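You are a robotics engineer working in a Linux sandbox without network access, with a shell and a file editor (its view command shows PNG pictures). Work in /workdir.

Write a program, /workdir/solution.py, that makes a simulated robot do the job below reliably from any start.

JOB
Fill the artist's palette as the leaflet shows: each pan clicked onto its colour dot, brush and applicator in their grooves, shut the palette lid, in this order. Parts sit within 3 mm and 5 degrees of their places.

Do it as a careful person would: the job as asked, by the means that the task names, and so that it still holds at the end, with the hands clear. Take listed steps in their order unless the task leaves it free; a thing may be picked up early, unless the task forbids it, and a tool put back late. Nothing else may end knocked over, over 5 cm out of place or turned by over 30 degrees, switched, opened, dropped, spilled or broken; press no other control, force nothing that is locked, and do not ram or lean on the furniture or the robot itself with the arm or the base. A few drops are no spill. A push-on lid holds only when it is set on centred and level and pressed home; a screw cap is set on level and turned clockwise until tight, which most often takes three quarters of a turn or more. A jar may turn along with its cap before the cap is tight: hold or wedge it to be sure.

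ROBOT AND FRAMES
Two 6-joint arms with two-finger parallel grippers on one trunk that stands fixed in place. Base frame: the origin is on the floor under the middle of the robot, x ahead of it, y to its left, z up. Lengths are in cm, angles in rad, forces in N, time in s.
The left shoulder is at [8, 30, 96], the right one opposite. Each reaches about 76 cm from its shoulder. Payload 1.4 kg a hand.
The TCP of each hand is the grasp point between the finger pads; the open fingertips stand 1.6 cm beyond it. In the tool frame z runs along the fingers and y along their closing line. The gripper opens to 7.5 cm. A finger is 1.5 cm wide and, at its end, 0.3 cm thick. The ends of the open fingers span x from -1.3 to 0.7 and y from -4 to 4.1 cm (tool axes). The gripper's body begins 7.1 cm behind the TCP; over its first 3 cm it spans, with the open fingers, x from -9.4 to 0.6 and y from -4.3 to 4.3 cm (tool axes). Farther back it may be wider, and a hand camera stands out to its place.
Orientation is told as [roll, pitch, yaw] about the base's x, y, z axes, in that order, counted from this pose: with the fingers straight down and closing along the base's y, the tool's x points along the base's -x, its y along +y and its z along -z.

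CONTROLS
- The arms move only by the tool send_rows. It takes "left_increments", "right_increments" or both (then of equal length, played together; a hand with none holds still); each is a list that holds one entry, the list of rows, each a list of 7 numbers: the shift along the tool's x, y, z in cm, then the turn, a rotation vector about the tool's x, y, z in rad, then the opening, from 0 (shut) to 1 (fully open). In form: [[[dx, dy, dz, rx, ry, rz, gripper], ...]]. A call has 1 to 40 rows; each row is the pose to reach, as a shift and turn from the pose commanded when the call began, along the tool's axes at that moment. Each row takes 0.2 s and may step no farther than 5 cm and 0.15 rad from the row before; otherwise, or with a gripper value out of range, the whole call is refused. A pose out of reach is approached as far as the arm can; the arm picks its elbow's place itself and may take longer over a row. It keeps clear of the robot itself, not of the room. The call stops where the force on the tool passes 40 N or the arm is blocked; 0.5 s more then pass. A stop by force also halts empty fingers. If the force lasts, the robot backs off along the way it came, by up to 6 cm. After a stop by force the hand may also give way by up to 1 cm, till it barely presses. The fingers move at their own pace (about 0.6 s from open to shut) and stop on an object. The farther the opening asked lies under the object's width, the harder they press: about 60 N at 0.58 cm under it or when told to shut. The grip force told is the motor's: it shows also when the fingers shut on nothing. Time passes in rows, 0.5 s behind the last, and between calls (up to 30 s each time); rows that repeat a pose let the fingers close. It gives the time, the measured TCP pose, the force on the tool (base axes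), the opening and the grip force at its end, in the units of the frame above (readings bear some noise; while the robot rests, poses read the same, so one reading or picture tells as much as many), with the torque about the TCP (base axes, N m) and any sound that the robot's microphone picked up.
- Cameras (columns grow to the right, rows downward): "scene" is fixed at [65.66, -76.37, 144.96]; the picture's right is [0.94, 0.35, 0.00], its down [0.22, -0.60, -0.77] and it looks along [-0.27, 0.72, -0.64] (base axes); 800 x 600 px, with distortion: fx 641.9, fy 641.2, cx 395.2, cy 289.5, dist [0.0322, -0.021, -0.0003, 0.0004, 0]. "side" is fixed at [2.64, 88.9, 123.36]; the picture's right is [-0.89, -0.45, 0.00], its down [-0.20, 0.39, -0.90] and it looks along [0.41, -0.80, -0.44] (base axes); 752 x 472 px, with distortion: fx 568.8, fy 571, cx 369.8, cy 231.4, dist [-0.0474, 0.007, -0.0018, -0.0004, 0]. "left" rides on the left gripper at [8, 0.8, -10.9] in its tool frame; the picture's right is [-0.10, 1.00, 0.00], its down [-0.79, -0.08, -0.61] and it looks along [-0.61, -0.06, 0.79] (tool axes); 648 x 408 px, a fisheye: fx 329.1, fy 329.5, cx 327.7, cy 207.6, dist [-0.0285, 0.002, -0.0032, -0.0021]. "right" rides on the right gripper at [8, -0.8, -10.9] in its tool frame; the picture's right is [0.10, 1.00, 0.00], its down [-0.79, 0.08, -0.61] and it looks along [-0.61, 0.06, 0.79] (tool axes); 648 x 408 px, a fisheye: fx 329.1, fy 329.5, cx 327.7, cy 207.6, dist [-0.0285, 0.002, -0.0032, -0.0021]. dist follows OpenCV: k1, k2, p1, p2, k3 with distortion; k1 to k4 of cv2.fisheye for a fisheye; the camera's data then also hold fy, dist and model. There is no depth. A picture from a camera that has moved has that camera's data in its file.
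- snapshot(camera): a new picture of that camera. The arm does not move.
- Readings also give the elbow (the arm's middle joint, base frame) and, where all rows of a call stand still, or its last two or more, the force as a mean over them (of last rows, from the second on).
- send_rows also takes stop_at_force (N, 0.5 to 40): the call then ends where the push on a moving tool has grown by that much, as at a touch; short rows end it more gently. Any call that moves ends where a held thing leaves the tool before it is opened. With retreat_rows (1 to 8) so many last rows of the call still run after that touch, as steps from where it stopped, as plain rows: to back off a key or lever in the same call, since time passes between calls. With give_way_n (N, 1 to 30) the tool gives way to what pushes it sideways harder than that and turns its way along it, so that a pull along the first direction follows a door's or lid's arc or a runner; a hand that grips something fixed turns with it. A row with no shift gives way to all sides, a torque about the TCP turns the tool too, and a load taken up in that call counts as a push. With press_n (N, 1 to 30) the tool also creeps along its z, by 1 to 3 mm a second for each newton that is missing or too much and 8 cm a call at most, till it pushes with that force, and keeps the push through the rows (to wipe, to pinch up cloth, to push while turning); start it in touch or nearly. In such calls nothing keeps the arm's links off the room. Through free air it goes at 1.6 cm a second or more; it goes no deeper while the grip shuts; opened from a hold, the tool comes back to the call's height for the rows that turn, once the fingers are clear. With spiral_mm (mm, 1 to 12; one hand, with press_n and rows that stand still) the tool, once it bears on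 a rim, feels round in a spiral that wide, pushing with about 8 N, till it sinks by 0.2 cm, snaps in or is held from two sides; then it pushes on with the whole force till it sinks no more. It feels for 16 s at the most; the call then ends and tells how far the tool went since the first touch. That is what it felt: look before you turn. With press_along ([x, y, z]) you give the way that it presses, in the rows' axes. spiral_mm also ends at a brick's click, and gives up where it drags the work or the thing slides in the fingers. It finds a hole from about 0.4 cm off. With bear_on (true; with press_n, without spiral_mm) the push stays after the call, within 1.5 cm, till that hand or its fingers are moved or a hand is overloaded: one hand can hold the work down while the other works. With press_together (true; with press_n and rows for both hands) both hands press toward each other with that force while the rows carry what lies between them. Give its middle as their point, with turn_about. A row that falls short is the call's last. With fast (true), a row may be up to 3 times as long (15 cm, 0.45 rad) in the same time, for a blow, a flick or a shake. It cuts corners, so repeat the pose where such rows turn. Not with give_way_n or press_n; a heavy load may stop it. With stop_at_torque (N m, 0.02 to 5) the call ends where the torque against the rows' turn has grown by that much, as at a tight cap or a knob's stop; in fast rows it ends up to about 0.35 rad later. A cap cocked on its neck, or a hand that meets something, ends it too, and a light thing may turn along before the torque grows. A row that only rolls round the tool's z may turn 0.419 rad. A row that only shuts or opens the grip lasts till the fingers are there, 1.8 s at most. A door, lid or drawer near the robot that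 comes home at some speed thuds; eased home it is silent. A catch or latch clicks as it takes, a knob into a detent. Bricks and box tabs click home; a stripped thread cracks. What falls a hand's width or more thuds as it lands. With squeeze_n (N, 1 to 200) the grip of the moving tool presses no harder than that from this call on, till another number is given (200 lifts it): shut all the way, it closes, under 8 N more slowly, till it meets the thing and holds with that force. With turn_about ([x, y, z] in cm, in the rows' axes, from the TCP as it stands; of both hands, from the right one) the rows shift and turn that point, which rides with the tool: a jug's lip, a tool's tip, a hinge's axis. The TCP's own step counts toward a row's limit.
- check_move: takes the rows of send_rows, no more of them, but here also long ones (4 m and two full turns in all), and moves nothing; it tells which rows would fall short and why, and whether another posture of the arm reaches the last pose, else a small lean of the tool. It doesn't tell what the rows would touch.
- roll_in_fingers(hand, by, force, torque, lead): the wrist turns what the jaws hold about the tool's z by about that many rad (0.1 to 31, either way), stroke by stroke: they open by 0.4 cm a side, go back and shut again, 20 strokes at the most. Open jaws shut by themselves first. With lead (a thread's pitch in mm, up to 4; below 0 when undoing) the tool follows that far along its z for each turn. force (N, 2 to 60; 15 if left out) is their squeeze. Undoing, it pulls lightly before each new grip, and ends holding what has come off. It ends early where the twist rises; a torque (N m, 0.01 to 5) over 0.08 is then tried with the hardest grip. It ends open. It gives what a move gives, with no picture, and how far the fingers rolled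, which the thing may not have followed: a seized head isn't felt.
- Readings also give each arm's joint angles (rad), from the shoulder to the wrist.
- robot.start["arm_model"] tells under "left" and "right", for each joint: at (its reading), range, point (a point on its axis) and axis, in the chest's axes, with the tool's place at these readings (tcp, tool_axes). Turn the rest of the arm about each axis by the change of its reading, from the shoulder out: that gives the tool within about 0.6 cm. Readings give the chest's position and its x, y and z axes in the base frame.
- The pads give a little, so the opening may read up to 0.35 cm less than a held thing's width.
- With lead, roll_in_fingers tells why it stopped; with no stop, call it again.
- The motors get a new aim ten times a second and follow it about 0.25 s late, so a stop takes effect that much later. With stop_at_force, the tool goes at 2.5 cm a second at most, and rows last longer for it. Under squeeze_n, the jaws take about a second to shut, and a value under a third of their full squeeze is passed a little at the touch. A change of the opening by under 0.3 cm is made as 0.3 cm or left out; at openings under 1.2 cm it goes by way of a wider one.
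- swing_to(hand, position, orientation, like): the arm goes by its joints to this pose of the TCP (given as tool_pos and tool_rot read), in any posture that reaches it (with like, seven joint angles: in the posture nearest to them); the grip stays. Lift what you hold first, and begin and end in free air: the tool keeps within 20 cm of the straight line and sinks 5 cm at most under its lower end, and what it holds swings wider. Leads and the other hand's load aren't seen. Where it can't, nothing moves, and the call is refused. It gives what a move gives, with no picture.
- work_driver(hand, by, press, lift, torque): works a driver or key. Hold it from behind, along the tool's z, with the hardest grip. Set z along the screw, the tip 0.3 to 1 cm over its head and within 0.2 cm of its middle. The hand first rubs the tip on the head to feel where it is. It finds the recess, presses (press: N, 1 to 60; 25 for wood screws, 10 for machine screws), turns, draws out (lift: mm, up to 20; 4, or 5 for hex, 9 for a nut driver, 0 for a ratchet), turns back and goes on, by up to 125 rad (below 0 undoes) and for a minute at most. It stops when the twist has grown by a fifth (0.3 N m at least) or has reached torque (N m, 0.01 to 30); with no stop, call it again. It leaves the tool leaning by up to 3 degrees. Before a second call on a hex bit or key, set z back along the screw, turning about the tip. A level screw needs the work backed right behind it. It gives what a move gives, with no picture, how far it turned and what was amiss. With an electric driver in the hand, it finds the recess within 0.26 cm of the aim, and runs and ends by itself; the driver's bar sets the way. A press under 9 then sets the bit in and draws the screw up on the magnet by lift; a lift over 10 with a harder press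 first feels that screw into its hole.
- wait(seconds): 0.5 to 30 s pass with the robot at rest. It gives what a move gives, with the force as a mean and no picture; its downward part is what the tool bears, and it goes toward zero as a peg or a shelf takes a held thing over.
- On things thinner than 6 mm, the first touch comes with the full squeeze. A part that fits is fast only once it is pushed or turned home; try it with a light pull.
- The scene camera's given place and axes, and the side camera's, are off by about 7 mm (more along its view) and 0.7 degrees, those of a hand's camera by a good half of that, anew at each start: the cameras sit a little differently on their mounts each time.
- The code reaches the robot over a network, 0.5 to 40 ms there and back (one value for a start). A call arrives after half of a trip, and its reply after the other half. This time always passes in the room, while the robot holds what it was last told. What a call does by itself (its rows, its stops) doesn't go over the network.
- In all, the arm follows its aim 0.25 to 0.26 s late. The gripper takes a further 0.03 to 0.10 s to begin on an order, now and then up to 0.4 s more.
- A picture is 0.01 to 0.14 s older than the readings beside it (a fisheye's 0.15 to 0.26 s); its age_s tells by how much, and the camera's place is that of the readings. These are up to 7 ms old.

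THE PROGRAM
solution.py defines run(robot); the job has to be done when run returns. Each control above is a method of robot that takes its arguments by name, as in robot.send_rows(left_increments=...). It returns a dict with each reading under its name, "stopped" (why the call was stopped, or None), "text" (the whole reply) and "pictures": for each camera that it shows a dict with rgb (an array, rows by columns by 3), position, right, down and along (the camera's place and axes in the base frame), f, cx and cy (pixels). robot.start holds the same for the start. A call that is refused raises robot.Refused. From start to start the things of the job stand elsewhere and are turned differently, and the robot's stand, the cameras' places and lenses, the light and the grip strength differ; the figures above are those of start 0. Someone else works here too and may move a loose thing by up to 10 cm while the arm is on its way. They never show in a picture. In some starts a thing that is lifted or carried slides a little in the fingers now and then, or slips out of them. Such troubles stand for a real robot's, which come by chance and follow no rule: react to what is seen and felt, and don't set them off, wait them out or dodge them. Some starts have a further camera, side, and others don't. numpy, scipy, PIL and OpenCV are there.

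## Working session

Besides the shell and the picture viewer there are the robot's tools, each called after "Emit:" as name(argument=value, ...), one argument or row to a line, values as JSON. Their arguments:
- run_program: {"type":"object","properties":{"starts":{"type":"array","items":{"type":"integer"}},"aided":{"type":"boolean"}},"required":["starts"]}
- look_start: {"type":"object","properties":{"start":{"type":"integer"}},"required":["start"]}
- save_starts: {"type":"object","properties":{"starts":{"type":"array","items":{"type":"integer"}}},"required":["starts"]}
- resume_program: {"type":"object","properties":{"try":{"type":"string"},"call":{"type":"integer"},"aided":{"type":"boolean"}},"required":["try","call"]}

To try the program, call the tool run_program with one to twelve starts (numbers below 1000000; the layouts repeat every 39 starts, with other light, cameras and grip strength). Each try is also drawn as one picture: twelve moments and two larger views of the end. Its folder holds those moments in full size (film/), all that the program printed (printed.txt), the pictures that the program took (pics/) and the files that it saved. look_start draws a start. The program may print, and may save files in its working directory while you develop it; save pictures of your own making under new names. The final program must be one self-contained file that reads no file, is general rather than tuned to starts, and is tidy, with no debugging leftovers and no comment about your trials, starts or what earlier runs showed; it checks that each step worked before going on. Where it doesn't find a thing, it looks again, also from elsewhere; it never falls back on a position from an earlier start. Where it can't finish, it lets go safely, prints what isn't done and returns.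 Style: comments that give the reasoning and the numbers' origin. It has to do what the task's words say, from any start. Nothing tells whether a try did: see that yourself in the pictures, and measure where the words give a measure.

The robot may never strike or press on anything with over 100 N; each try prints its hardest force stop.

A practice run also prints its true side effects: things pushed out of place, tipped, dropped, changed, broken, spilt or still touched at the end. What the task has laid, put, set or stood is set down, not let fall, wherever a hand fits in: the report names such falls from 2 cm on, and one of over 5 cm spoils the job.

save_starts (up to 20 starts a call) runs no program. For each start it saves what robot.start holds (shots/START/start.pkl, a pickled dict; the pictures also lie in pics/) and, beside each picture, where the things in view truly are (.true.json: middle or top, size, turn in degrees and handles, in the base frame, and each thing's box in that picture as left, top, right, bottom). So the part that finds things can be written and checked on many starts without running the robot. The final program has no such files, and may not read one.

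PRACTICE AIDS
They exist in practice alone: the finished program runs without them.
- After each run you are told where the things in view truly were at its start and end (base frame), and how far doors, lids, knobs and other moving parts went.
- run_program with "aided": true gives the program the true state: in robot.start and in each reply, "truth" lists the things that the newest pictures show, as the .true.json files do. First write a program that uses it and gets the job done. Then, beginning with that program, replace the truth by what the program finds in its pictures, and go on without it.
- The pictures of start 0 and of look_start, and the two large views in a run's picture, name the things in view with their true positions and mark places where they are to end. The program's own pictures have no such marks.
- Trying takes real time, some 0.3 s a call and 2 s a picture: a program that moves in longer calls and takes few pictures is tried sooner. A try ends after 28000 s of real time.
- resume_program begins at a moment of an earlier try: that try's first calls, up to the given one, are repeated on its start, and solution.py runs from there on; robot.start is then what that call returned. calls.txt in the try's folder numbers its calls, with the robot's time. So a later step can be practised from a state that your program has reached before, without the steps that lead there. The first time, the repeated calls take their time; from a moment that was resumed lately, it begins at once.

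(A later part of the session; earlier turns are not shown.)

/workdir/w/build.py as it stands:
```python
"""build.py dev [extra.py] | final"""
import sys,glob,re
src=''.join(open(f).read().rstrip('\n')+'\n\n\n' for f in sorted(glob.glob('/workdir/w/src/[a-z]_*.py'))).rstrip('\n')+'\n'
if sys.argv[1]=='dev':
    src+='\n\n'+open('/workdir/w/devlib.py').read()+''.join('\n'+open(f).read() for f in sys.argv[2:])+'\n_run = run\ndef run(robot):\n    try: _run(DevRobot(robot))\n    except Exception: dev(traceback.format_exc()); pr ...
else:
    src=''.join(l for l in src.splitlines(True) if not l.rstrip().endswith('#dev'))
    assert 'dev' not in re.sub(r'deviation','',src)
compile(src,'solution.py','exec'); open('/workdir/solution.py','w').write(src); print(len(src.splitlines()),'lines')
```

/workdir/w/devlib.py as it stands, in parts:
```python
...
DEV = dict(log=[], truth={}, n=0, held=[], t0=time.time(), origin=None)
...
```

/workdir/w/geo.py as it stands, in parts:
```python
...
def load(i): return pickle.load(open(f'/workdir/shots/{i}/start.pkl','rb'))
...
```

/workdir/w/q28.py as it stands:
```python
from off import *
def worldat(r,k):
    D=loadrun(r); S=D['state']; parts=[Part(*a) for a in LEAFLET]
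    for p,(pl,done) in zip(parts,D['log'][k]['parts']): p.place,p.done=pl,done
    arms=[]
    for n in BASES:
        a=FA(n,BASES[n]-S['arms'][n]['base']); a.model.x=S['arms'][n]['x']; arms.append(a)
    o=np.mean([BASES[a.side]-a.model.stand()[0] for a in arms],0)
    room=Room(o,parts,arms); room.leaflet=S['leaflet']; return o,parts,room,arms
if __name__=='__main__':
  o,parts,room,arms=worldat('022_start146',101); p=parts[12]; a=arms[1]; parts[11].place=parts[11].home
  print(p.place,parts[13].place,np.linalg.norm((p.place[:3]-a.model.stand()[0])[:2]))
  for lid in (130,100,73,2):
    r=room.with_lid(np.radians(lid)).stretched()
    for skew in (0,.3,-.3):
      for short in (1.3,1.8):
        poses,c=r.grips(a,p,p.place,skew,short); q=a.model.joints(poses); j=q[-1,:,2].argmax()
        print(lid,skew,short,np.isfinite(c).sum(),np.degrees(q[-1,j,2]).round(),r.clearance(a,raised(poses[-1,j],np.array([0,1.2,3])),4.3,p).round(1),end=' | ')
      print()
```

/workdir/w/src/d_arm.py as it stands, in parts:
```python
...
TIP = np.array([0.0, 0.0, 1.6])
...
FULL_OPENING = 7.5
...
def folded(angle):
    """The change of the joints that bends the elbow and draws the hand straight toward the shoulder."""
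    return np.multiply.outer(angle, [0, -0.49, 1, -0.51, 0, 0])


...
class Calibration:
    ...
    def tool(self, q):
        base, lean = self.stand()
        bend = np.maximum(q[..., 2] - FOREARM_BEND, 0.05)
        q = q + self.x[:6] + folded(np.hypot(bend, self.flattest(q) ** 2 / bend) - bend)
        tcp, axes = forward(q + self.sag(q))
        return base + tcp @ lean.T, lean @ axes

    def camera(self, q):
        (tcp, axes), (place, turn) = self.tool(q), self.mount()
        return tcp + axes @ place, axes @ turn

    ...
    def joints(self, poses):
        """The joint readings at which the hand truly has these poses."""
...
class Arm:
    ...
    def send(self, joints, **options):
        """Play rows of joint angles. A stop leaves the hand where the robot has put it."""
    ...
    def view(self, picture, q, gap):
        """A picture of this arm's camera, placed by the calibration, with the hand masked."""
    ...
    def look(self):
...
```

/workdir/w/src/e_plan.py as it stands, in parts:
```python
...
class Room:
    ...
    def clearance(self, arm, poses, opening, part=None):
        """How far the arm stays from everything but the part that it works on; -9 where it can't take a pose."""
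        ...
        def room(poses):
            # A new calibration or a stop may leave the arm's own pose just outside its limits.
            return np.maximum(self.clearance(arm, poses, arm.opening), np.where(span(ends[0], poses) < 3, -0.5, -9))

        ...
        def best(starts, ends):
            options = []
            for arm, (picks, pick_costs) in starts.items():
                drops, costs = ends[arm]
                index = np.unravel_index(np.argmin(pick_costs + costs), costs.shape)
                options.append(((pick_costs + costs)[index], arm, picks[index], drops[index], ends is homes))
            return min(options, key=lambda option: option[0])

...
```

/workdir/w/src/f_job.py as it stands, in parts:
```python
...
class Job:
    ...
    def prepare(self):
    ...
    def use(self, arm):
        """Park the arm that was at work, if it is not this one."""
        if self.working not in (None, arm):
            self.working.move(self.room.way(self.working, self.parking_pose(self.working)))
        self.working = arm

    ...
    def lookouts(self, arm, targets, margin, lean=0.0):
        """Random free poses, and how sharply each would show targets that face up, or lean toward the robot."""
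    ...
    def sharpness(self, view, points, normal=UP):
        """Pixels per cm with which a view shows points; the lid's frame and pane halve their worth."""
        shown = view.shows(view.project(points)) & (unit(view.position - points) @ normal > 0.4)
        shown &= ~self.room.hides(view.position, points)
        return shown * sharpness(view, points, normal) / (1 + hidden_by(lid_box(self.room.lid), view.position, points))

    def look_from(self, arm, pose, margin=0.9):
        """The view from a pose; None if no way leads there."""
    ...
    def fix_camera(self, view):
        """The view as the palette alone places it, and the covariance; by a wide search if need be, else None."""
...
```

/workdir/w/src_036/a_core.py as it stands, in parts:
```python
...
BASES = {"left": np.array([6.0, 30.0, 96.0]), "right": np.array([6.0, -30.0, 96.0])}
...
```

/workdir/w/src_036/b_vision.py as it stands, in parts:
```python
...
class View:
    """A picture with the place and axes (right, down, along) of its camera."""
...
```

```bash
cd /workdir/w && cat q48.py; echo ------; cat q49.py; echo ------; cat devlib.py; echo -----; cat e8.py; cat off.py
```

```text
from q28 import *
from multiprocessing import Pool
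rec=pickle.load(open('w/arms.pkl','rb'))
LL=UPPER_ARM+FOREARM
class C2(Calibration):
    lam=None
    def tool(s,q):
        t,ax=Calibration.tool(s,q)
        if s.lam is None: return t,ax
        x=s.x; bx,by=23.5*x[3]+19*x[2]+0.1,-35*x[0]+15.5*x[4]-3.8*x[5]
        be=q[...,2]-FOREARM_BEND; el=q[...,1]+be/2
        way=np.stack([np.sin(el)*np.cos(q[...,0]),np.sin(el)*np.sin(q[...,0]),np.cos(el)],-1)
        br=way[...,0]*bx+way[...,1]*by; r=lambda b:LL*np.cos(b/2); d=-LL/2*np.sin(be/2)
        db=br*d/(d*d+s.lam**2)
        return t+way*(r(be+db)-r(be)-br)[...,None],ax
def job(arg):
    a,lam=arg; m=C2(a['side'],BASES[a['side']]-a['base']); m.lam=lam; m.x=a['x'].copy(); m.fixes=a['fixes']
    # keep the fingertips' evidence as the old fit had it
    pic=dict(model='fisheye',dist=[-0.0285,0.002,-0.0032,-0.0021],f=329.1,fy=329.5,cx=327.7,cy=207.6,rgb=np.zeros((4,4,3)))
    m.tips=pic,View(pic,*m.mount()).project(fingertips(7.5))
    m.fit(); out=[]
    q,p,_,w=(np.array(v) for v in zip(*m.fixes)); res=np.linalg.norm(p-m.camera(q)[0],axis=1).mean()
    for ty,q,tip in a['obs']:
        t,ax=m.tool(q); R=rot(2,-q[0]); out.append((ty,np.degrees(q[2]),(R@a['b'])[0],*(R@(tip-t-ax@TIP)),res))
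    return out
ims=[]
with Pool(2) as P:
  for lam in (None,0,2,4):
    A=np.array(sum(P.map(job,[(a,lam) for a in rec]),[])); big=abs(A[:,2])>.8; far=A[:,1]<48; vf=A[:,1]<38
    rms=lambda s:f'{np.sqrt((A[s,3]**2).mean()):.3f}({s.sum()})'
    print(lam,'res',A[:,6].mean().round(4),*[f'| ty{ty} all {rms(A[:,0]==ty)} big {rms((A[:,0]==ty)&big)} bigfar {rms((A[:,0]==ty)&big&far)} vfar {rms((A[:,0]==ty)&vf)}' for ty in (0,1)],flush=True)
    ims.append(plot([(A[s,1],A[s,3]) for s in (A[:,2]>.8,~big,A[:,2]<-.8)],(18,70),(-1.5,1.5),f'lam {lam}',700,450))
mont(ims,2)
------
from q28 import *
from multiprocessing import Pool
rec=pickle.load(open('w/arms.pkl','rb'))
def job(a):
    m=Calibration(a['side'],BASES[a['side']]-a['base']); m.x=a['x'].copy(); m.fixes=a['fixes']
    pic=dict(model='fisheye',dist=[-0.0285,0.002,-0.0032,-0.0021],f=329.1,fy=329.5,cx=327.7,cy=207.6,rgb=np.zeros((4,4,3)))
    m.tips=pic,View(pic,*m.mount()).project(fingertips(7.5))
    m.fit(); out=[]
    for ty,q,tip in a['obs']:
        t,ax=m.tool(q); R=rot(2,-q[0]); 
        # round trip
        pose=np.r_[t+ax@TIP,q[0],0.3,0]; qq=m.joints(pose); t2,ax2=m.tool(qq); ok=qq[2]>FOREARM_BEND+m.flattest(qq)
        out.append((ty,np.degrees(q[2]),(R@a['b'])[0],*(R@(tip-t-ax@TIP)),np.linalg.norm(t2+ax2@TIP-pose[:3])*ok,(q[2]-FOREARM_BEND)/max(m.flattest(q),1e-3)))
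    return out
A=np.array(sum(Pool(2).map(job,rec),[])); big=abs(A[:,2])>.8; far=A[:,1]<48; vf=A[:,1]<38
rms=lambda s:f'{np.sqrt((A[s,3]**2).mean()):.3f}/{np.sqrt((A[s,5]**2).mean()):.3f}({s.sum()})'
print(*[f'| ty{ty} all {rms(A[:,0]==ty)} big {rms((A[:,0]==ty)&big)} bigfar {rms((A[:,0]==ty)&big&far)} vfar {rms((A[:,0]==ty)&vf)}' for ty in (0,1)],'round trip',A[:,6].max())
print(A[A[:,7]<1.1][:,[0,1,2,3,5,7]].round(2))
------
import pickle, time, traceback
np.set_printoptions(linewidth=200, suppress=True, precision=2)
DEV = dict(log=[], truth={}, n=0, held=[], t0=time.time(), origin=None)
DEVJOB = []
def dev(text, level=1):
    print(('~' if level > 1 else '') + text, file=open('dev.txt', 'a'))
def dev_reply(arm, reply):
    arm.clock = reply['clock']; arm.force = reply[arm.side + '_contact_force']
    if reply.get('heard'): dev(f"HEARD {reply['heard']} t={arm.clock}", 1 + ('snap' in str(reply['heard'])))
    if reply.get('stopped'): dev(f"STOP {reply['stopped'][:90]} F {arm.force}")
def dev_picture(arm, picture):
    DEV['log'].append(dict(side=arm.side, q=arm.q, gap=arm.gap, x=arm.model.x.copy(), base=arm.model.base, pose=arm.pose, t=arm.clock, load=len(arm.load),
                           parts=[(None if p.place is None else p.place.copy(), p.done) for p in DEVJOB[0].parts] if DEVJOB else None,
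                           truth={k: (t['centre'], t.get('yaw'), t.get('tilt')) for k, t in DEV['truth'].items()},
                           picture=dict(picture, rgb=cv2.imencode('.png', picture['rgb'])[1])))
    dev(f"  picture {len(DEV['log']) - 1} t={arm.clock:.0f} real={time.time() - DEV['t0']:.0f}", 2)
class DevRobot:
    def __init__(s, r): s.r = r; s.Refused = r.Refused; s.start = r.start; s.note(r.start)
    def note(s, rep):
        for t in rep.get('truth') or []: DEV['truth'][t['name']] = t
        return rep
    def __getattr__(s, k): return lambda **kw: s.note(getattr(s.r, k)(**kw))
def dev_name(p): return {'brush': 'palette brush', 'applicator': 'shadow applicator'}.get(p.name, p.name.replace(' pan', ' eye shadow pan').replace('blusher', 'blusher pan'))
def dev_truth(part, place):
    t = DEV['truth'].get(dev_name(part))
    if t is None or DEV['origin'] is None: return ''
    e = place[:3] + DEV['origin'] + part.kind.height / 2 * UP - t['centre']
    a = '' if part.kind.body.round else f" a{np.degrees(wrap(place[3] - np.radians(t['yaw']), np.pi)):.1f}"
    return f"[vs truth {e}{a} tilt {t.get('tilt')}]"
def dev_model(arm):
    m = arm.model; x = m.x
    DEV['origin'] = np.r_[np.round(((BASES[arm.side] - m.base)[:2] - [3.25, 4.75]) / 5) * 5 + [3.25, 4.75], 75.4]
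    q, p, a, w = (np.array(v) for v in zip(*m.fixes)); pc, ac = m.camera(q); e = p - pc; r = turn_vector(a @ ac.transpose(0, 2, 1))
    tip = e + np.cross(r, m.tool(q)[0] - pc)
    dev(f"model {arm.side} off {np.degrees(x[:6])} base {m.stand()[0] + DEV['origin'] - BASES[arm.side]} lean {np.degrees(x[9:11])} mount {x[11:14]} {np.degrees(x[14:17])} sag {np.degrees(x[17:] + m.USUAL_SAG)}\n   resid tip {tip.std(0)} rot {np.degrees(r.std(0))} tips {(View(m.tips[0], *m.mount()).project(fingertips(7.5)) - m.tips[1]).ravel()}")
def dev_parts(job):
    dev('parts: ' + '; '.join(f"{p.name} {None if p.place is None else p.place[:2].round(1)}" for p in job.parts if not p.done), 2)
    dev('parts off: ' + '; '.join(f"{p.name} {dev_truth(p, p.place)}" for p in job.parts if not p.done and p.place is not None and dev_name(p) in DEV['truth']
        and np.linalg.norm(p.place[:2] + DEV['origin'][:2] - DEV['truth'][dev_name(p)]['centre'][:2]) > .35))
def dev_held(arm, part, expected, place, seen):
    DEV['held'].append(dict(k=len(DEV['log']) - 1, name=part.name, expected=expected, place=place, seen=seen, cast=arm.cast, truth=DEV['truth'].get(dev_name(part))))
def dev_state(job):
    return dict(parts=[(p.place, p.done) for p in job.parts], leaflet=job.room and job.room.leaflet, lid=job.room and job.room.lid,
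                arms={a.side: dict(cast=a.cast, x=a.model and a.model.x, base=a.model and a.model.base, fixes=a.model and a.model.fixes) for a in job.arms})
def dev_save(job):
    dev(f"END t={max(a.clock for a in job.arms):.0f} real={time.time() - DEV['t0']:.0f} done {sum(p.done for p in job.parts)} pictures {len(DEV['log'])}")
    pickle.dump(dict(DEV, state=dev_state(job)), open('dev.pkl', 'wb'))
_init = Job.__init__
def _newinit(self, robot): _init(self, robot); DEVJOB[:] = [self]
Job.__init__ = _newinit
def dev_true_place(part):
    t = DEV['truth'].get(dev_name(part))
    return None if t is None else np.r_[np.array(t['centre'][:2]) - DEV['origin'][:2], TABLE_Z, np.radians(t['yaw'])]
def dev_note(**k): pass
def dev_shot(arm):
    if DEV.get('shots'): arm.robot.snapshot(camera='scene'); arm.look()
DEV['moves'] = []
_move = Arm.move
def _newmove(self, poses, offsets=0):
    room = DEVJOB[0].room
    DEV['moves'].append(dict(side=self.side, t=self.clock, k=len(DEV['log']), poses=np.array([self.pose, *poses]), lid=room and room.lid, opening=self.opening, load=self.load))
    return _move(self, poses, offsets)
Arm.move = _newmove
-----
DEV['shots']=True
def _fp(self):
    hard=[p for p in self.parts if p.place is not None and (self.room.picks(p,p.place) is None or min(np.linalg.norm((p.place[:3]-a.model.stand()[0])[:2]) for a in self.arms)>68)]
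    dev(f"HARD {[p.name for p in hard]}")
    for p in hard: self.fill(p)
    print('HARD', [(p.name,p.done) for p in hard])
Job.fill_palette=_fp
def run(robot):
    job=Job(robot); job.attempt("stopped",job.work); job.attempt("w",job.withdraw); print('shut',job.shut)
import sys,pickle,time,os,glob; os.chdir("/workdir"); sys.path.insert(0,"/workdir/w")
for f in sorted(glob.glob('w/src/[a-y]_*.py')): exec(compile(open(f).read(),f,'exec'))
from lidm import org; from mont import *
np.set_printoptions(linewidth=200,suppress=True,precision=3)
T=pickle.load(open('w/T.pkl','rb'))
def tname(p): return {'brush':'palette brush','applicator':'shadow applicator'}.get(p.name,p.name.replace(' pan',' eye shadow pan').replace('blusher','blusher pan'))
def dev(*a): pass
dev_reply=dev_picture=dev_model=dev_parts=dev_held=dev_truth=dev
class FA:
    def __init__(s,side,o): s.side=side; s.model=Calibration(side,o); s.model.x[10]=np.radians(-1); s.load=np.zeros((0,3)); s.opening=4.2
def world(st):
    o=org(st); parts=[Part(*a) for a in LEAFLET]
    for p in parts:
        t=T[st].get(tname(p))
        if t: p.place=np.r_[np.array(t['centre'][:2])-o[:2],TABLE_Z,np.radians(t['yaw'])]
    arms=[FA(n,o) for n in BASES]; return o,parts,Room(o,parts,arms),arms
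import re
LEAF={int(a):(float(x),float(y)) if float(s)>.4 else (15.,-2.) for a,s,x,y in re.findall(r'(\d+):\(([\d.]+) x([\d.]+) a\S+ y([-\d.]+)\)',open('w/leaf.txt').read())}
_w=world
def world(st):
    o,parts,room,arms=_w(st); room.leaflet=leaflet_box(*LEAF[st]); return o,parts,room,arms
def loadrun(r):
    D=pickle.load(open(glob.glob(f'runs/{r}*/dev.pkl')[0],'rb')); return D
def runview(D,k):
    L=D['log'][k]; a=Arm.__new__(Arm); a.side=L['side']; a.model=Calibration(a.side,BASES[a.side]-L['base']); a.model.x=L['x']; a.model.tips=1; a.q=L['q']; a.pose=L['pose']; a.cast=D['state']['arms'][a.side]['cast']
    return a,a.view(dict(L['picture'],rgb=cv2.imdecode(L['picture']['rgb'],1)),L['q'],L['gap'])
def show(v,pts=(),k=2,box=None,mask=True):
    im=cv2.resize(v.rgb[...,::-1].clip(0,255).astype(np.uint8),None,fx=k,fy=k,interpolation=cv2.INTER_CUBIC)
    if mask: cv2.drawContours(im,cv2.findContours(cv2.resize(v.hidden,None,fx=k,fy=k),cv2.RETR_LIST,cv2.CHAIN_APPROX_NONE)[0],-1,(255,120,0),1)
    for P,c in zip(pts,((0,0,255),(0,255,0),(255,0,255))):
        for u in (v.project(P)+.5)*k-.5: cv2.circle(im,tuple(np.round(u*8).astype(int)),8,c,-1,cv2.LINE_AA,3)
    if box: im=im[int(box[1]*k):int(box[3]*k),int(box[0]*k):int(box[2]*k)]
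    return im
def runs(*pats): return [os.path.basename(os.path.dirname(f)) for p in pats for f in sorted(glob.glob(f'runs/{p}*/dev.pkl'))]
def truthparts(D,k,r):
    """parts with true places at picture k (brown blusher from the job's own belief)"""
    L=D['log'][k]; parts=[Part(*a) for a in LEAFLET]; st=int(r.split('start')[1])%39; o=org(st)
    for i,p in enumerate(parts):
        t=(L.get('truth') or {}).get(tname(p))
        if t is None and tname(p) in T[st]: t=T[st][tname(p)]; t=(t['centre'],t['yaw'],0)
        if t: p.place=np.r_[np.array(t[0])-o-[0,0,p.kind.height/2],np.radians(t[1])]; p.tilt=t[2]; p.place[2]=TABLE_Z if p.place[2]<-1.2 else p.place[2]
        else:
            later=[l['parts'][i][0] for l in D['log'][k:] if l.get('parts') and l['parts'][i][0] is not None]
            p.place=later[0] if later else D['state']['parts'][i][0]
        p.done=bool(L.get('parts') and L['parts'][i][1])
    return parts
NOTES=[]
def dev_note(**k): NOTES.append(k)
def pics(*pats,hover=None):
    for r in runs(*pats):
        D=loadrun(r)
        if len(D['log'])<20: continue
        nl=[k for k,L in enumerate(D['log']) if L['side']=='right'][0]
        for k,L in enumerate(D['log']):
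            if L.get('load') or (hover is not None and bool(L.get('hover'))!=hover): continue
            if k<2*nl+3: L['x']=D['state']['arms'][L['side']]['x']
            yield r,D,k,L
BB=pickle.load(open('w/BB.pkl','rb')); BB[18]=np.array([11.,-28,TABLE_Z,1.2])
_w2=world
def world(st):
    o,parts,room,arms=_w2(st)
    if BB[st] is not None: parts[14].place=BB[st].copy(); parts[14].place[2]=TABLE_Z
    return o,parts,room,arms
def trueorigin(D):
    ps=[Part(*a) for a in LEAFLET]; d=[np.array(D['truth'][tname(p)]['centre'])-p.home[:3]-UP*p.kind.height/2 for p,(pl,done) in zip(ps,D['state']['parts']) if done and p.kind.pan and tname(p) in D['truth']]
    return np.median(d,0) if len(d)>2 else None
def heldrecs(*pats):
    for r in runs(*pats):
        D=loadrun(r); o=trueorigin(D)
        if o is None: continue
        for h in D['held']:
            if not h['truth']: continue
            L=D['log'][h['k']]; parts=[Part(*a) for a in LEAFLET]
            for p,(pl,done) in zip(parts,L['parts']): p.place,p.done=pl,done
            p=[p for p in parts if p.name==h['name']][0]
            yield r,D,h,L,parts,p,np.r_[np.array(h['truth']['centre'])-o-UP*p.kind.height/2,np.radians(h['truth']['yaw'])]
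```

```bash
cd /workdir/w && cat q28.py | head -30; cat > q50.py <<'EOF'
from off import *
rec=pickle.load(open('w/arms.pkl','rb'))
print(rec[0].keys(),len(rec))
rows=sorted((23*a['x'][2:4].sum(),a.get('run'),a['side'],(BASES[a['side']]-a['base']).round(0)) for a in rec)
b=np.array([r[0] for r in rows]); print(np.percentile(b,[2,5,10,25,50,75,90,95,98]).round(2))
for r in rows[:16]+rows[-5:]: print(round(r[0],2),*r[1:])
EOF
python q50.py
```

```text
from off import *
def worldat(r,k):
    D=loadrun(r); S=D['state']; parts=[Part(*a) for a in LEAFLET]
    for p,(pl,done) in zip(parts,D['log'][k]['parts']): p.place,p.done=pl,done
    arms=[]
    for n in BASES:
        a=FA(n,BASES[n]-S['arms'][n]['base']); a.model.x=S['arms'][n]['x']; arms.append(a)
    o=np.mean([BASES[a.side]-a.model.stand()[0] for a in arms],0)
    room=Room(o,parts,arms); room.leaflet=S['leaflet']; return o,parts,room,arms
if __name__=='__main__':
  o,parts,room,arms=worldat('022_start146',101); p=parts[12]; a=arms[1]; parts[11].place=parts[11].home
  print(p.place,parts[13].place,np.linalg.norm((p.place[:3]-a.model.stand()[0])[:2]))
  for lid in (130,100,73,2):
    r=room.with_lid(np.radians(lid)).stretched()
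    for skew in (0,.3,-.3):
      for short in (1.3,1.8):
        poses,c=r.grips(a,p,p.place,skew,short); q=a.model.joints(poses); j=q[-1,:,2].argmax()
        print(lid,skew,short,np.isfinite(c).sum(),np.degrees(q[-1,j,2]).round(),r.clearance(a,raised(poses[-1,j],np.array([0,1.2,3])),4.3,p).round(1),end=' | ')
      print()
dict_keys(['r', 'side', 'x', 'base', 'b', 'o', 'fixes', 'obs']) 144
[-1.43 -1.33 -1.19 -0.5   0.23  0.83  1.22  1.58  1.97]
-2.73 None left [43. 22. 75.]
-1.64 None left [53. 25. 75.]
-1.45 None left [43. 20. 75.]
-1.42 None left [43. 20. 75.]
-1.4 None right [53. 15. 76.]
-1.34 None right [55. 15. 75.]
-1.34 None left [43. 19. 75.]
-1.33 None left [43. 20. 75.]
-1.3 None right [37. 15. 75.]
-1.25 None right [51. 25. 76.]
-1.23 None right [54. 10. 75.]
-1.22 None right [53. 10. 76.]
-1.21 None left [47. 14. 75.]
-1.2 None right [43. 20. 75.]
-1.19 None right [46.  9. 75.]
-1.18 None left [49. 15. 75.]
1.93 None right [49. 12. 75.]
1.96 None right [48. 10. 75.]
2.06 None left [53. 24. 75.]
2.07 None left [52. 25. 75.]
2.15 None left [53. 27. 75.]
```

```bash
cd /workdir/w && sed -i "s/a.get('run')/a['r']/" q50.py && python q50.py
```

```text
dict_keys(['r', 'side', 'x', 'base', 'b', 'o', 'fixes', 'obs']) 144
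[-1.43 -1.33 -1.19 -0.5   0.23  0.83  1.22  1.58  1.97]
-2.73 029_start190 left [43. 22. 75.]
-1.64 026_start161 left [53. 25. 75.]
-1.45 034_start219 left [43. 20. 75.]
-1.42 028_start180 left [43. 20. 75.]
-1.4 033_start201 right [53. 15. 76.]
-1.34 026_start162 right [55. 15. 75.]
-1.34 027_start174 left [43. 19. 75.]
-1.33 034_start252 left [43. 20. 75.]
-1.3 026_start165 right [37. 15. 75.]
-1.25 033_start206 right [51. 25. 76.]
-1.23 029_start192 right [54. 10. 75.]
-1.22 034_start231 right [53. 10. 76.]
-1.21 026_start164 left [47. 14. 75.]
-1.2 028_start180 right [43. 20. 75.]
-1.19 029_start188 right [46.  9. 75.]
-1.18 026_start157 left [49. 15. 75.]
1.93 029_start193 right [49. 12. 75.]
1.96 034_start232 right [48. 10. 75.]
2.06 034_start245 left [53. 24. 75.]
2.07 033_start206 left [52. 25. 75.]
2.15 022_start128 left [53. 27. 75.]
```

```bash
cd /workdir && cat > w/e10.py <<'EOF'
DEV['shots']=False
def run(robot):
    job=Job(robot); job.use(None)
    job.search=lambda *a:0
    job.prepare(); out=[]
    wells=np.array([p.home[:3] for p in job.parts])
    for arm in job.arms:
        # postures at elbow 1.15 whose whole stretch to 0.35 is free and shows the palette
        poses,sharp=job.lookouts(arm,wells,3)
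        for _ in range(3):
            p2,s2=job.lookouts(arm,wells,3); poses=np.r_[poses,p2]; sharp=np.r_[sharp,s2]
        q=arm.model.joints(poses); q=q+folded(1.15-q[:,2]); best=[]
        blank=arm.view(robot.start['pictures'][arm.side],arm.q,FULL_OPENING)
        for qq,po in zip(q,poses):
            if abs(qq[0])>0.6: continue
            ok=[]
            for e in (1.15,0.8):
                q2=qq+folded(e-1.15); t,ax=arm.model.tool(q2); P=np.r_[t+ax@TIP,po[3:]]
                ok.append(job.room.clearance(arm,P[None],7.5)[0])
                if e==1.15: P0=P
            P=P+np.r_[2.5*np.cos(qq[0]),2.5*np.sin(qq[0]),0,0,0,0]
            if min(ok)<5.5: continue
            s=[np.minimum(job.sharpness(View(blank.picture,*arm.model.camera(qq+folded(e-1.15)),blank.hidden),wells),10).mean() for e in (1.15,0.36)]
            best.append((min(s),qq,P0))
        if not best: print(arm.side,'none'); continue
        s,qq,P0=max(best,key=lambda b:b[0]); print(arm.side,'b',23*arm.model.x[2:4].sum(),'sharp',s,qq,P0)
        job.look_from(arm,P0); last=1.15
        for e in (1.15,1.0,0.85,0.75,0.68,0.62,0.56,0.5,0.45,0.4,0.35):
            arm.send(np.array([qq+folded(v-1.15) for v in [*np.linspace(last,e,5),e,e]])+arm.lag); last=e
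            v=arm.look(); fix=job.fix_camera(v)
            if fix: out.append((arm.side,arm.q,arm.model.x.copy(),arm.model.base,fix[0].position,fix[0].axes,fix[1]))
        arm.send(np.array([qq+folded(v-1.15) for v in np.linspace(last,1.15,12)]))
    job.use(None); DEV['sweep']=out
EOF
python w/build.py dev w/e10.py
```

```text
2268 lines
```

Emit:
run_program(
  starts=[201,162,190,161,206,231],
)

```text
start 201: the program ran to its end; ended at 261 s after 126 calls; force stops 0; side effects: none; picture: runs/037_start201/film.png
truly, at the start (base frame, cm): palette brush middle [43.8, 36.4, 74.6], turned -128.0 degrees; shadow applicator middle [35.5, 28.9, 74.5], turned 107.0 degrees; cream eye shadow pan middle [35.4, 6.9, 74.5], turned 49.0 degrees; beige eye shadow pan middle [34.3, -7.4, 74.5], turned -168.0 degrees; orange eye shadow pan middle [50.8, 26.7, 74.5], turned 167.0 degrees; brown eye shadow pan middle [70.4, -15.9, 74.5], turned -92.0 degrees; pink eye shadow pan middle [53.2, -25.0, 74.5], turned -27.0 degrees; red eye shadow pan middle [38.4, 18.5, 74.5], turned 44.0 degrees; purple eye shadow pan middle [67.4, -23.4, 74.5], turned 82.0 degrees; black eye shadow pan middle [64.6, 12.0, 74.5], turned -104.0 degrees; yellow eye shadow pan middle [40.1, -12.7, 74.5], turned -85.0 degrees; green eye shadow pan middle [65.2, 28.7, 74.5], turned 74.0 degrees; teal eye shadow pan middle [48.8, -12.6, 74.5], turned 79.0 degrees; blue eye shadow pan middle [55.1, 44.4, 74.5], turned 38.0 degrees; pink blusher pan middle [53.6, -12.9, 74.5], turned 87.0 degrees; orange blusher pan middle [35.7, -0.1, 74.5], turned 16.0 degrees
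truly, at the end (base frame, cm): palette brush middle [43.8, 36.4, 74.6], turned -128.0 degrees; shadow applicator middle [35.5, 28.9, 74.5], turned 107.0 degrees; cream eye shadow pan middle [35.4, 6.9, 74.5], turned 49.0 degrees; beige eye shadow pan middle [34.3, -7.4, 74.5], turned -168.0 degrees; orange eye shadow pan middle [50.8, 26.7, 74.5], turned 167.0 degrees; brown eye shadow pan middle [70.4, -15.9, 74.5], turned -92.0 degrees; pink eye shadow pan middle [53.2, -25.0, 74.5], turned -27.0 degrees; red eye shadow pan middle [38.4, 18.5, 74.5], turned 44.0 degrees; purple eye shadow pan middle [67.4, -23.4, 74.5], turned 82.0 degrees; black eye shadow pan middle [64.6, 12.0, 74.5], turned -104.0 degrees; yellow eye shadow pan middle [40.1, -12.7, 74.5], turned -85.0 degrees; green eye shadow pan middle [65.2, 28.7, 74.5], turned 74.0 degrees; teal eye shadow pan middle [48.8, -12.6, 74.5], turned 79.0 degrees; blue eye shadow pan middle [55.1, 44.4, 74.5], turned 38.0 degrees; pink blusher pan middle [53.6, -12.9, 74.5], turned 87.0 degrees; orange blusher pan middle [35.7, -0.1, 74.5], turned 16.0 degrees
left b 0.527305508694057 sharp 8.709317145201014 [-0.42  0.79  1.15  1.1  -0.1  -1.04] [-5.91 -5.32  9.56  0.65  0.15  0.  ]
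right b -1.3375961222247352 sharp 8.363588342059593 [ 0.36  0.85  1.15  1.26 -0.22  1.23] [-10.53 -22.12   9.05  -0.92  -0.2    0.  ]

start 162: the program ran to its end; ended at 274 s after 126 calls; force stops 0; side effects: none; picture: runs/037_start162/film.png
truly, at the start (base frame, cm): palette brush middle [43.8, 36.4, 74.6], turned -128.0 degrees; shadow applicator middle [35.5, 28.9, 74.5], turned 107.0 degrees; cream eye shadow pan middle [35.4, 6.9, 74.5], turned 49.0 degrees; beige eye shadow pan middle [34.3, -7.4, 74.5], turned -168.0 degrees; orange eye shadow pan middle [50.8, 26.7, 74.5], turned 167.0 degrees; brown eye shadow pan middle [70.4, -15.9, 74.5], turned -92.0 degrees; pink eye shadow pan middle [53.2, -25.0, 74.5], turned -27.0 degrees; red eye shadow pan middle [38.4, 18.5, 74.5], turned 44.0 degrees; purple eye shadow pan middle [67.4, -23.4, 74.5], turned 82.0 degrees; black eye shadow pan middle [64.6, 12.0, 74.5], turned -104.0 degrees; yellow eye shadow pan middle [40.1, -12.7, 74.5], turned -85.0 degrees; green eye shadow pan middle [65.2, 28.7, 74.5], turned 74.0 degrees; teal eye shadow pan middle [48.8, -12.6, 74.5], turned 79.0 degrees; blue eye shadow pan middle [55.1, 44.4, 74.5], turned 38.0 degrees; pink blusher pan middle [53.6, -12.9, 74.5], turned 87.0 degrees; orange blusher pan middle [35.7, -0.1, 74.5], turned 16.0 degrees
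truly, at the end (base frame, cm): palette brush middle [43.8, 36.4, 74.6], turned -128.0 degrees; shadow applicator middle [35.5, 28.9, 74.5], turned 107.0 degrees; cream eye shadow pan middle [35.4, 6.9, 74.5], turned 49.0 degrees; beige eye shadow pan middle [34.3, -7.4, 74.5], turned -168.0 degrees; orange eye shadow pan middle [50.8, 26.7, 74.5], turned 167.0 degrees; brown eye shadow pan middle [70.4, -15.9, 74.5], turned -92.0 degrees; pink eye shadow pan middle [53.2, -25.0, 74.5], turned -27.0 degrees; red eye shadow pan middle [38.4, 18.5, 74.5], turned 44.0 degrees; purple eye shadow pan middle [67.4, -23.4, 74.5], turned 82.0 degrees; black eye shadow pan middle [64.6, 12.0, 74.5], turned -104.0 degrees; yellow eye shadow pan middle [40.1, -12.7, 74.5], turned -85.0 degrees; green eye shadow pan middle [65.2, 28.7, 74.5], turned 74.0 degrees; teal eye shadow pan middle [48.8, -12.6, 74.5], turned 79.0 degrees; blue eye shadow pan middle [55.1, 44.4, 74.5], turned 38.0 degrees; pink blusher pan middle [53.6, -12.9, 74.5], turned 87.0 degrees; orange blusher pan middle [35.7, -0.1, 74.5], turned 16.0 degrees
left b 0.7074083015737397 sharp 8.760689371909654 [-0.45  0.85  1.15  1.   -0.07 -0.71] [-5.58 -6.21  7.17  0.3   0.15  0.  ]
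right b -1.4483016914651836 sharp 8.717701647262212 [ 0.36  0.85  1.15  1.26 -0.22  1.23] [-10.53 -22.12   9.03  -0.92  -0.2    0.  ]

start 190: the program ran to its end; ended at 215 s after 99 calls; force stops 0; side effects: none; picture: runs/037_start190/film.png
truly, at the start (base frame, cm): palette brush middle [39.2, 41.3, 74.6], turned 172.0 degrees; shadow applicator middle [37.5, 32.2, 74.5], turned -13.0 degrees; cream eye shadow pan middle [38.5, 46.9, 74.5], turned -81.0 degrees; beige eye shadow pan middle [48.6, -20.4, 74.5], turned -83.0 degrees; orange eye shadow pan middle [23.3, 48.9, 74.5], turned -57.0 degrees; brown eye shadow pan middle [47.5, -35.9, 74.5], turned -161.0 degrees; pink eye shadow pan middle [66.5, -21.1, 74.5], turned 130.0 degrees; red eye shadow pan middle [49.2, 50.3, 74.5], turned -131.0 degrees; purple eye shadow pan middle [63.4, 4.3, 74.5], turned -109.0 degrees; black eye shadow pan middle [53.1, 29.3, 74.5], turned 166.0 degrees; yellow eye shadow pan middle [38.2, -11.7, 74.5], turned 49.0 degrees; green eye shadow pan middle [26.9, 31.5, 74.5], turned 88.0 degrees; teal eye shadow pan middle [41.9, -34.3, 74.5], turned -65.0 degrees; blue eye shadow pan middle [26.6, 0.4, 74.5], turned -144.0 degrees; pink blusher pan middle [31.1, -22.4, 74.5], turned 91.0 degrees; orange blusher pan middle [25.6, -22.4, 74.5], turned -103.0 degrees
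truly, at the end (base frame, cm): palette brush middle [39.2, 41.3, 74.6], turned 172.0 degrees; shadow applicator middle [37.5, 32.2, 74.5], turned -13.0 degrees; cream eye shadow pan middle [38.5, 46.9, 74.5], turned -81.0 degrees; beige eye shadow pan middle [48.6, -20.4, 74.5], turned -83.0 degrees; orange eye shadow pan middle [23.3, 48.9, 74.5], turned -57.0 degrees; brown eye shadow pan middle [47.5, -35.9, 74.5], turned -161.0 degrees; pink eye shadow pan middle [66.5, -21.1, 74.5], turned 130.0 degrees; red eye shadow pan middle [49.2, 50.3, 74.5], turned -131.0 degrees; purple eye shadow pan middle [63.4, 4.3, 74.5], turned -109.0 degrees; black eye shadow pan middle [53.1, 29.3, 74.5], turned 166.0 degrees; yellow eye shadow pan middle [38.2, -11.7, 74.5], turned 49.0 degrees; green eye shadow pan middle [26.9, 31.5, 74.5], turned 88.0 degrees; teal eye shadow pan middle [41.9, -34.3, 74.5], turned -65.0 degrees; blue eye shadow pan middle [26.6, 0.4, 74.5], turned -144.0 degrees; pink blusher pan middle [31.1, -22.4, 74.5], turned 91.0 degrees; orange blusher pan middle [25.6, -22.4, 74.5], turned -103.0 degrees
left b -2.4634459950879415 sharp 8.631391027143302 [-0.47  0.77  1.15  1.22 -0.07 -0.74] [ -0.73 -11.67  10.77   0.28   0.14   0.  ]
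Traceback (most recent call last):
  File "solution.py", line 2266, in run
    try: _run(DevRobot(robot))
         ~~~~^^^^^^^^^^^^^^^^^
  File "solution.py", line 2261, in run
    arm.send(np.array([qq+folded(v-1.15) for v in np.linspace(last,1.15,12)]))
    ~~~~~~~~^^^^^^^^^^^^^^^^^^^^^^^^^^^^^^^^^^^^^^^^^^^^^^^^^^^^^^^^^^^^^^^^^^
  File "solution.py", line 1003, in send
    raise Setback(f"the {self.side} arm did not get there: {trouble}")
<run_path>.Setback: the left arm did not get there: stopped in row 12 (left hand): the arm was blocked; the commanded pose is now the measured one

start 161: the program ran to its end; ended at 251 s after 123 calls; force stops 0; side effects: none; picture: runs/037_start161/film.png
truly, at the start (base frame, cm): palette brush middle [40.7, 52.4, 74.6], turned -61.0 degrees; shadow applicator middle [52.9, 42.6, 74.5], turned 153.0 degrees; cream eye shadow pan middle [33.8, 43.4, 74.5], turned -176.0 degrees; beige eye shadow pan middle [67.2, -4.6, 74.5], turned 56.0 degrees; orange eye shadow pan middle [34.3, 16.7, 74.5], turned 21.0 degrees; brown eye shadow pan middle [66.2, -20.6, 74.5], turned -41.0 degrees; pink eye shadow pan middle [47.0, -14.6, 74.5], turned 21.0 degrees; red eye shadow pan middle [64.6, 37.7, 74.5], turned 40.0 degrees; purple eye shadow pan middle [32.5, 4.5, 74.5], turned -178.0 degrees; black eye shadow pan middle [37.8, 34.6, 74.5], turned -134.0 degrees; yellow eye shadow pan middle [44.8, -6.0, 74.5], turned 139.0 degrees; green eye shadow pan middle [49.7, 36.1, 74.5], turned 85.0 degrees; teal eye shadow pan middle [36.1, 9.7, 74.5], turned -159.0 degrees; blue eye shadow pan middle [55.2, 36.3, 74.5], turned 97.0 degrees; pink blusher pan middle [38.8, -5.2, 74.5], turned -95.0 degrees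; orange blusher pan middle [40.1, -19.8, 74.5], turned -52.0 degrees
truly, at the end (base frame, cm): palette brush middle [40.7, 52.4, 74.6], turned -61.0 degrees; shadow applicator middle [52.9, 42.6, 74.5], turned 153.0 degrees; cream eye shadow pan middle [33.8, 43.4, 74.5], turned -176.0 degrees; beige eye shadow pan middle [67.2, -4.6, 74.5], turned 56.0 degrees; orange eye shadow pan middle [34.3, 16.7, 74.5], turned 21.0 degrees; brown eye shadow pan middle [66.2, -20.6, 74.5], turned -41.0 degrees; pink eye shadow pan middle [47.0, -14.6, 74.5], turned 21.0 degrees; red eye shadow pan middle [64.6, 37.7, 74.5], turned 40.0 degrees; purple eye shadow pan middle [32.5, 4.5, 74.5], turned -178.0 degrees; black eye shadow pan middle [37.8, 34.6, 74.5], turned -134.0 degrees; yellow eye shadow pan middle [44.8, -6.0, 74.5], turned 139.0 degrees; green eye shadow pan middle [49.7, 36.1, 74.5], turned 85.0 degrees; teal eye shadow pan middle [36.1, 9.7, 74.5], turned -159.0 degrees; blue eye shadow pan middle [55.2, 36.3, 74.5], turned 97.0 degrees; pink blusher pan middle [38.8, -5.2, 74.5], turned -95.0 degrees; orange blusher pan middle [40.1, -19.8, 74.5], turned -52.0 degrees
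left b -1.4187014563001534 sharp 9.065254806920798 [-0.22  0.87  1.15  1.15 -0.06 -0.86] [-5.7  -6.98  6.89  0.62  0.06  0.  ]
right b -0.7032766556732009 sharp 6.834743582995574 [ 0.46  0.82  1.15  1.32 -0.29  1.21] [-14.52 -28.1   11.73  -0.8   -0.33   0.  ]

start 206: the program ran to its end; ended at 201 s after 89 calls; force stops 1, the hardest at 40 N; side effects: none; picture: runs/037_start206/film.png
truly, at the start (base frame, cm): palette brush middle [44.9, 40.8, 74.6], turned 8.0 degrees; shadow applicator middle [60.3, 36.9, 74.5], turned -92.0 degrees; cream eye shadow pan middle [43.3, 35.8, 74.5], turned 146.0 degrees; beige eye shadow pan middle [34.1, 1.3, 74.5], turned 56.0 degrees; orange eye shadow pan middle [56.1, 43.9, 74.5], turned -12.0 degrees; brown eye shadow pan middle [71.6, -26.5, 74.5], turned 119.0 degrees; pink eye shadow pan middle [61.0, -19.1, 74.5], turned 74.0 degrees; red eye shadow pan middle [65.3, 31.6, 74.5], turned -69.0 degrees; purple eye shadow pan middle [35.9, 9.7, 74.5], turned -132.0 degrees; black eye shadow pan middle [48.7, 53.8, 74.5], turned 86.0 degrees; yellow eye shadow pan middle [34.5, -19.7, 74.5], turned -4.0 degrees; green eye shadow pan middle [32.2, 40.8, 74.5], turned 3.0 degrees; teal eye shadow pan middle [48.1, -15.0, 74.5], turned -119.0 degrees; blue eye shadow pan middle [69.6, 18.3, 74.5], turned 5.0 degrees; pink blusher pan middle [66.3, -1.2, 74.5], turned 0.0 degrees; orange blusher pan middle [37.9, -12.3, 74.5], turned -18.0 degrees
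truly, at the end (base frame, cm): palette brush middle [44.9, 40.8, 74.6], turned 8.0 degrees; shadow applicator middle [60.3, 36.9, 74.5], turned -92.0 degrees; cream eye shadow pan middle [43.3, 35.8, 74.5], turned 146.0 degrees; beige eye shadow pan middle [34.1, 1.3, 74.5], turned 56.0 degrees; orange eye shadow pan middle [56.1, 43.9, 74.5], turned -12.0 degrees; brown eye shadow pan middle [71.6, -26.5, 74.5], turned 119.0 degrees; pink eye shadow pan middle [61.0, -19.1, 74.5], turned 74.0 degrees; red eye shadow pan middle [65.3, 31.6, 74.5], turned -69.0 degrees; purple eye shadow pan middle [35.9, 9.7, 74.5], turned -132.0 degrees; black eye shadow pan middle [48.7, 53.8, 74.5], turned 86.0 degrees; yellow eye shadow pan middle [34.5, -19.7, 74.5], turned -4.0 degrees; green eye shadow pan middle [32.2, 40.8, 74.5], turned 3.0 degrees; teal eye shadow pan middle [48.1, -15.0, 74.5], turned -119.0 degrees; blue eye shadow pan middle [69.6, 18.3, 74.5], turned 5.0 degrees; pink blusher pan middle [66.3, -1.2, 74.5], turned 0.0 degrees; orange blusher pan middle [37.9, -12.3, 74.5], turned -18.0 degrees
left b 1.883622947440159 sharp 9.2383525135462 [-0.12  0.88  1.15  1.1   0.11 -0.93] [-3.96 -5.26  6.8   0.82 -0.13  0.  ]
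Traceback (most recent call last):
  File "solution.py", line 2266, in run
    try: _run(DevRobot(robot))
         ~~~~^^^^^^^^^^^^^^^^^
  File "solution.py", line 2258, in run
    arm.send(np.array([qq+folded(v-1.15) for v in [*np.linspace(last,e,5),e,e]])+arm.lag); last=e
    ~~~~~~~~^^^^^^^^^^^^^^^^^^^^^^^^^^^^^^^^^^^^^^^^^^^^^^^^^^^^^^^^^^^^^^^^^^^^^^^^^^^^^
  File "solution.py", line 1003, in send
    raise Setback(f"the {self.side} arm did not get there: {trouble}")
<run_path>.Setback: the left arm did not get there: stopped in row 5 (left hand): the force on the tool passed its limit at 40 N (the readings are from after the stop); the commanded pose is now the measured one

start 231: the program ran to its end; ended at 258 s after 125 calls; force stops 0; side effects: none; picture: runs/037_start231/film.png
truly, at the start (base frame, cm): palette brush middle [57.3, 46.6, 74.6], turned -175.0 degrees; shadow applicator middle [46.9, 17.9, 74.5], turned -178.0 degrees; cream eye shadow pan middle [36.5, 8.9, 74.5], turned -159.0 degrees; beige eye shadow pan middle [70.3, -23.1, 74.5], turned -13.0 degrees; orange eye shadow pan middle [39.7, 30.0, 74.5], turned 7.0 degrees; brown eye shadow pan middle [32.7, -20.3, 74.5], turned 116.0 degrees; pink eye shadow pan middle [44.8, -43.7, 74.5], turned -106.0 degrees; red eye shadow pan middle [60.7, 24.9, 74.5], turned -108.0 degrees; purple eye shadow pan middle [66.3, -11.6, 74.5], turned -113.0 degrees; black eye shadow pan middle [50.4, 23.6, 74.5], turned 17.0 degrees; yellow eye shadow pan middle [51.3, -24.2, 74.5], turned -63.0 degrees; green eye shadow pan middle [37.0, 18.7, 74.5], turned 20.0 degrees; teal eye shadow pan middle [36.4, -13.7, 74.5], turned -82.0 degrees; blue eye shadow pan middle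 [35.9, 1.9, 74.5], turned 1.0 degrees; pink blusher pan middle [44.3, -25.2, 74.5], turned 84.0 degrees; orange blusher pan middle [54.3, -30.4, 74.5], turned 30.0 degrees
truly, at the end (base frame, cm): palette brush middle [57.3, 46.6, 74.6], turned -175.0 degrees; shadow applicator middle [46.9, 17.9, 74.5], turned -178.0 degrees; cream eye shadow pan middle [36.5, 8.9, 74.5], turned -159.0 degrees; beige eye shadow pan middle [70.3, -23.1, 74.5], turned -13.0 degrees; orange eye shadow pan middle [39.7, 30.0, 74.5], turned 7.0 degrees; brown eye shadow pan middle [32.7, -20.3, 74.5], turned 116.0 degrees; pink eye shadow pan middle [44.8, -43.7, 74.5], turned -106.0 degrees; red eye shadow pan middle [60.7, 24.9, 74.5], turned -108.0 degrees; purple eye shadow pan middle [66.3, -11.6, 74.5], turned -113.0 degrees; black eye shadow pan middle [50.4, 23.6, 74.5], turned 17.0 degrees; yellow eye shadow pan middle [51.3, -24.2, 74.5], turned -63.0 degrees; green eye shadow pan middle [37.0, 18.7, 74.5], turned 20.0 degrees; teal eye shadow pan middle [36.4, -13.7, 74.5], turned -82.0 degrees; blue eye shadow pan middle [35.9, 1.9, 74.5], turned 1.0 degrees; pink blusher pan middle [44.3, -25.2, 74.5], turned 84.0 degrees; orange blusher pan middle [54.3, -30.4, 74.5], turned 30.0 degrees
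left b 0.053886310932208754 sharp 8.848253698628586 [-0.57  0.79  1.15  1.11 -0.19 -1.15] [-8.77 -5.07  9.82  0.59  0.19  0.  ]
right b -1.033539342072545 sharp 8.894689491328597 [0.49 0.86 1.15 1.19 0.01 1.48] [ -9.77 -14.36   7.41  -0.98   0.02   0.  ]
```

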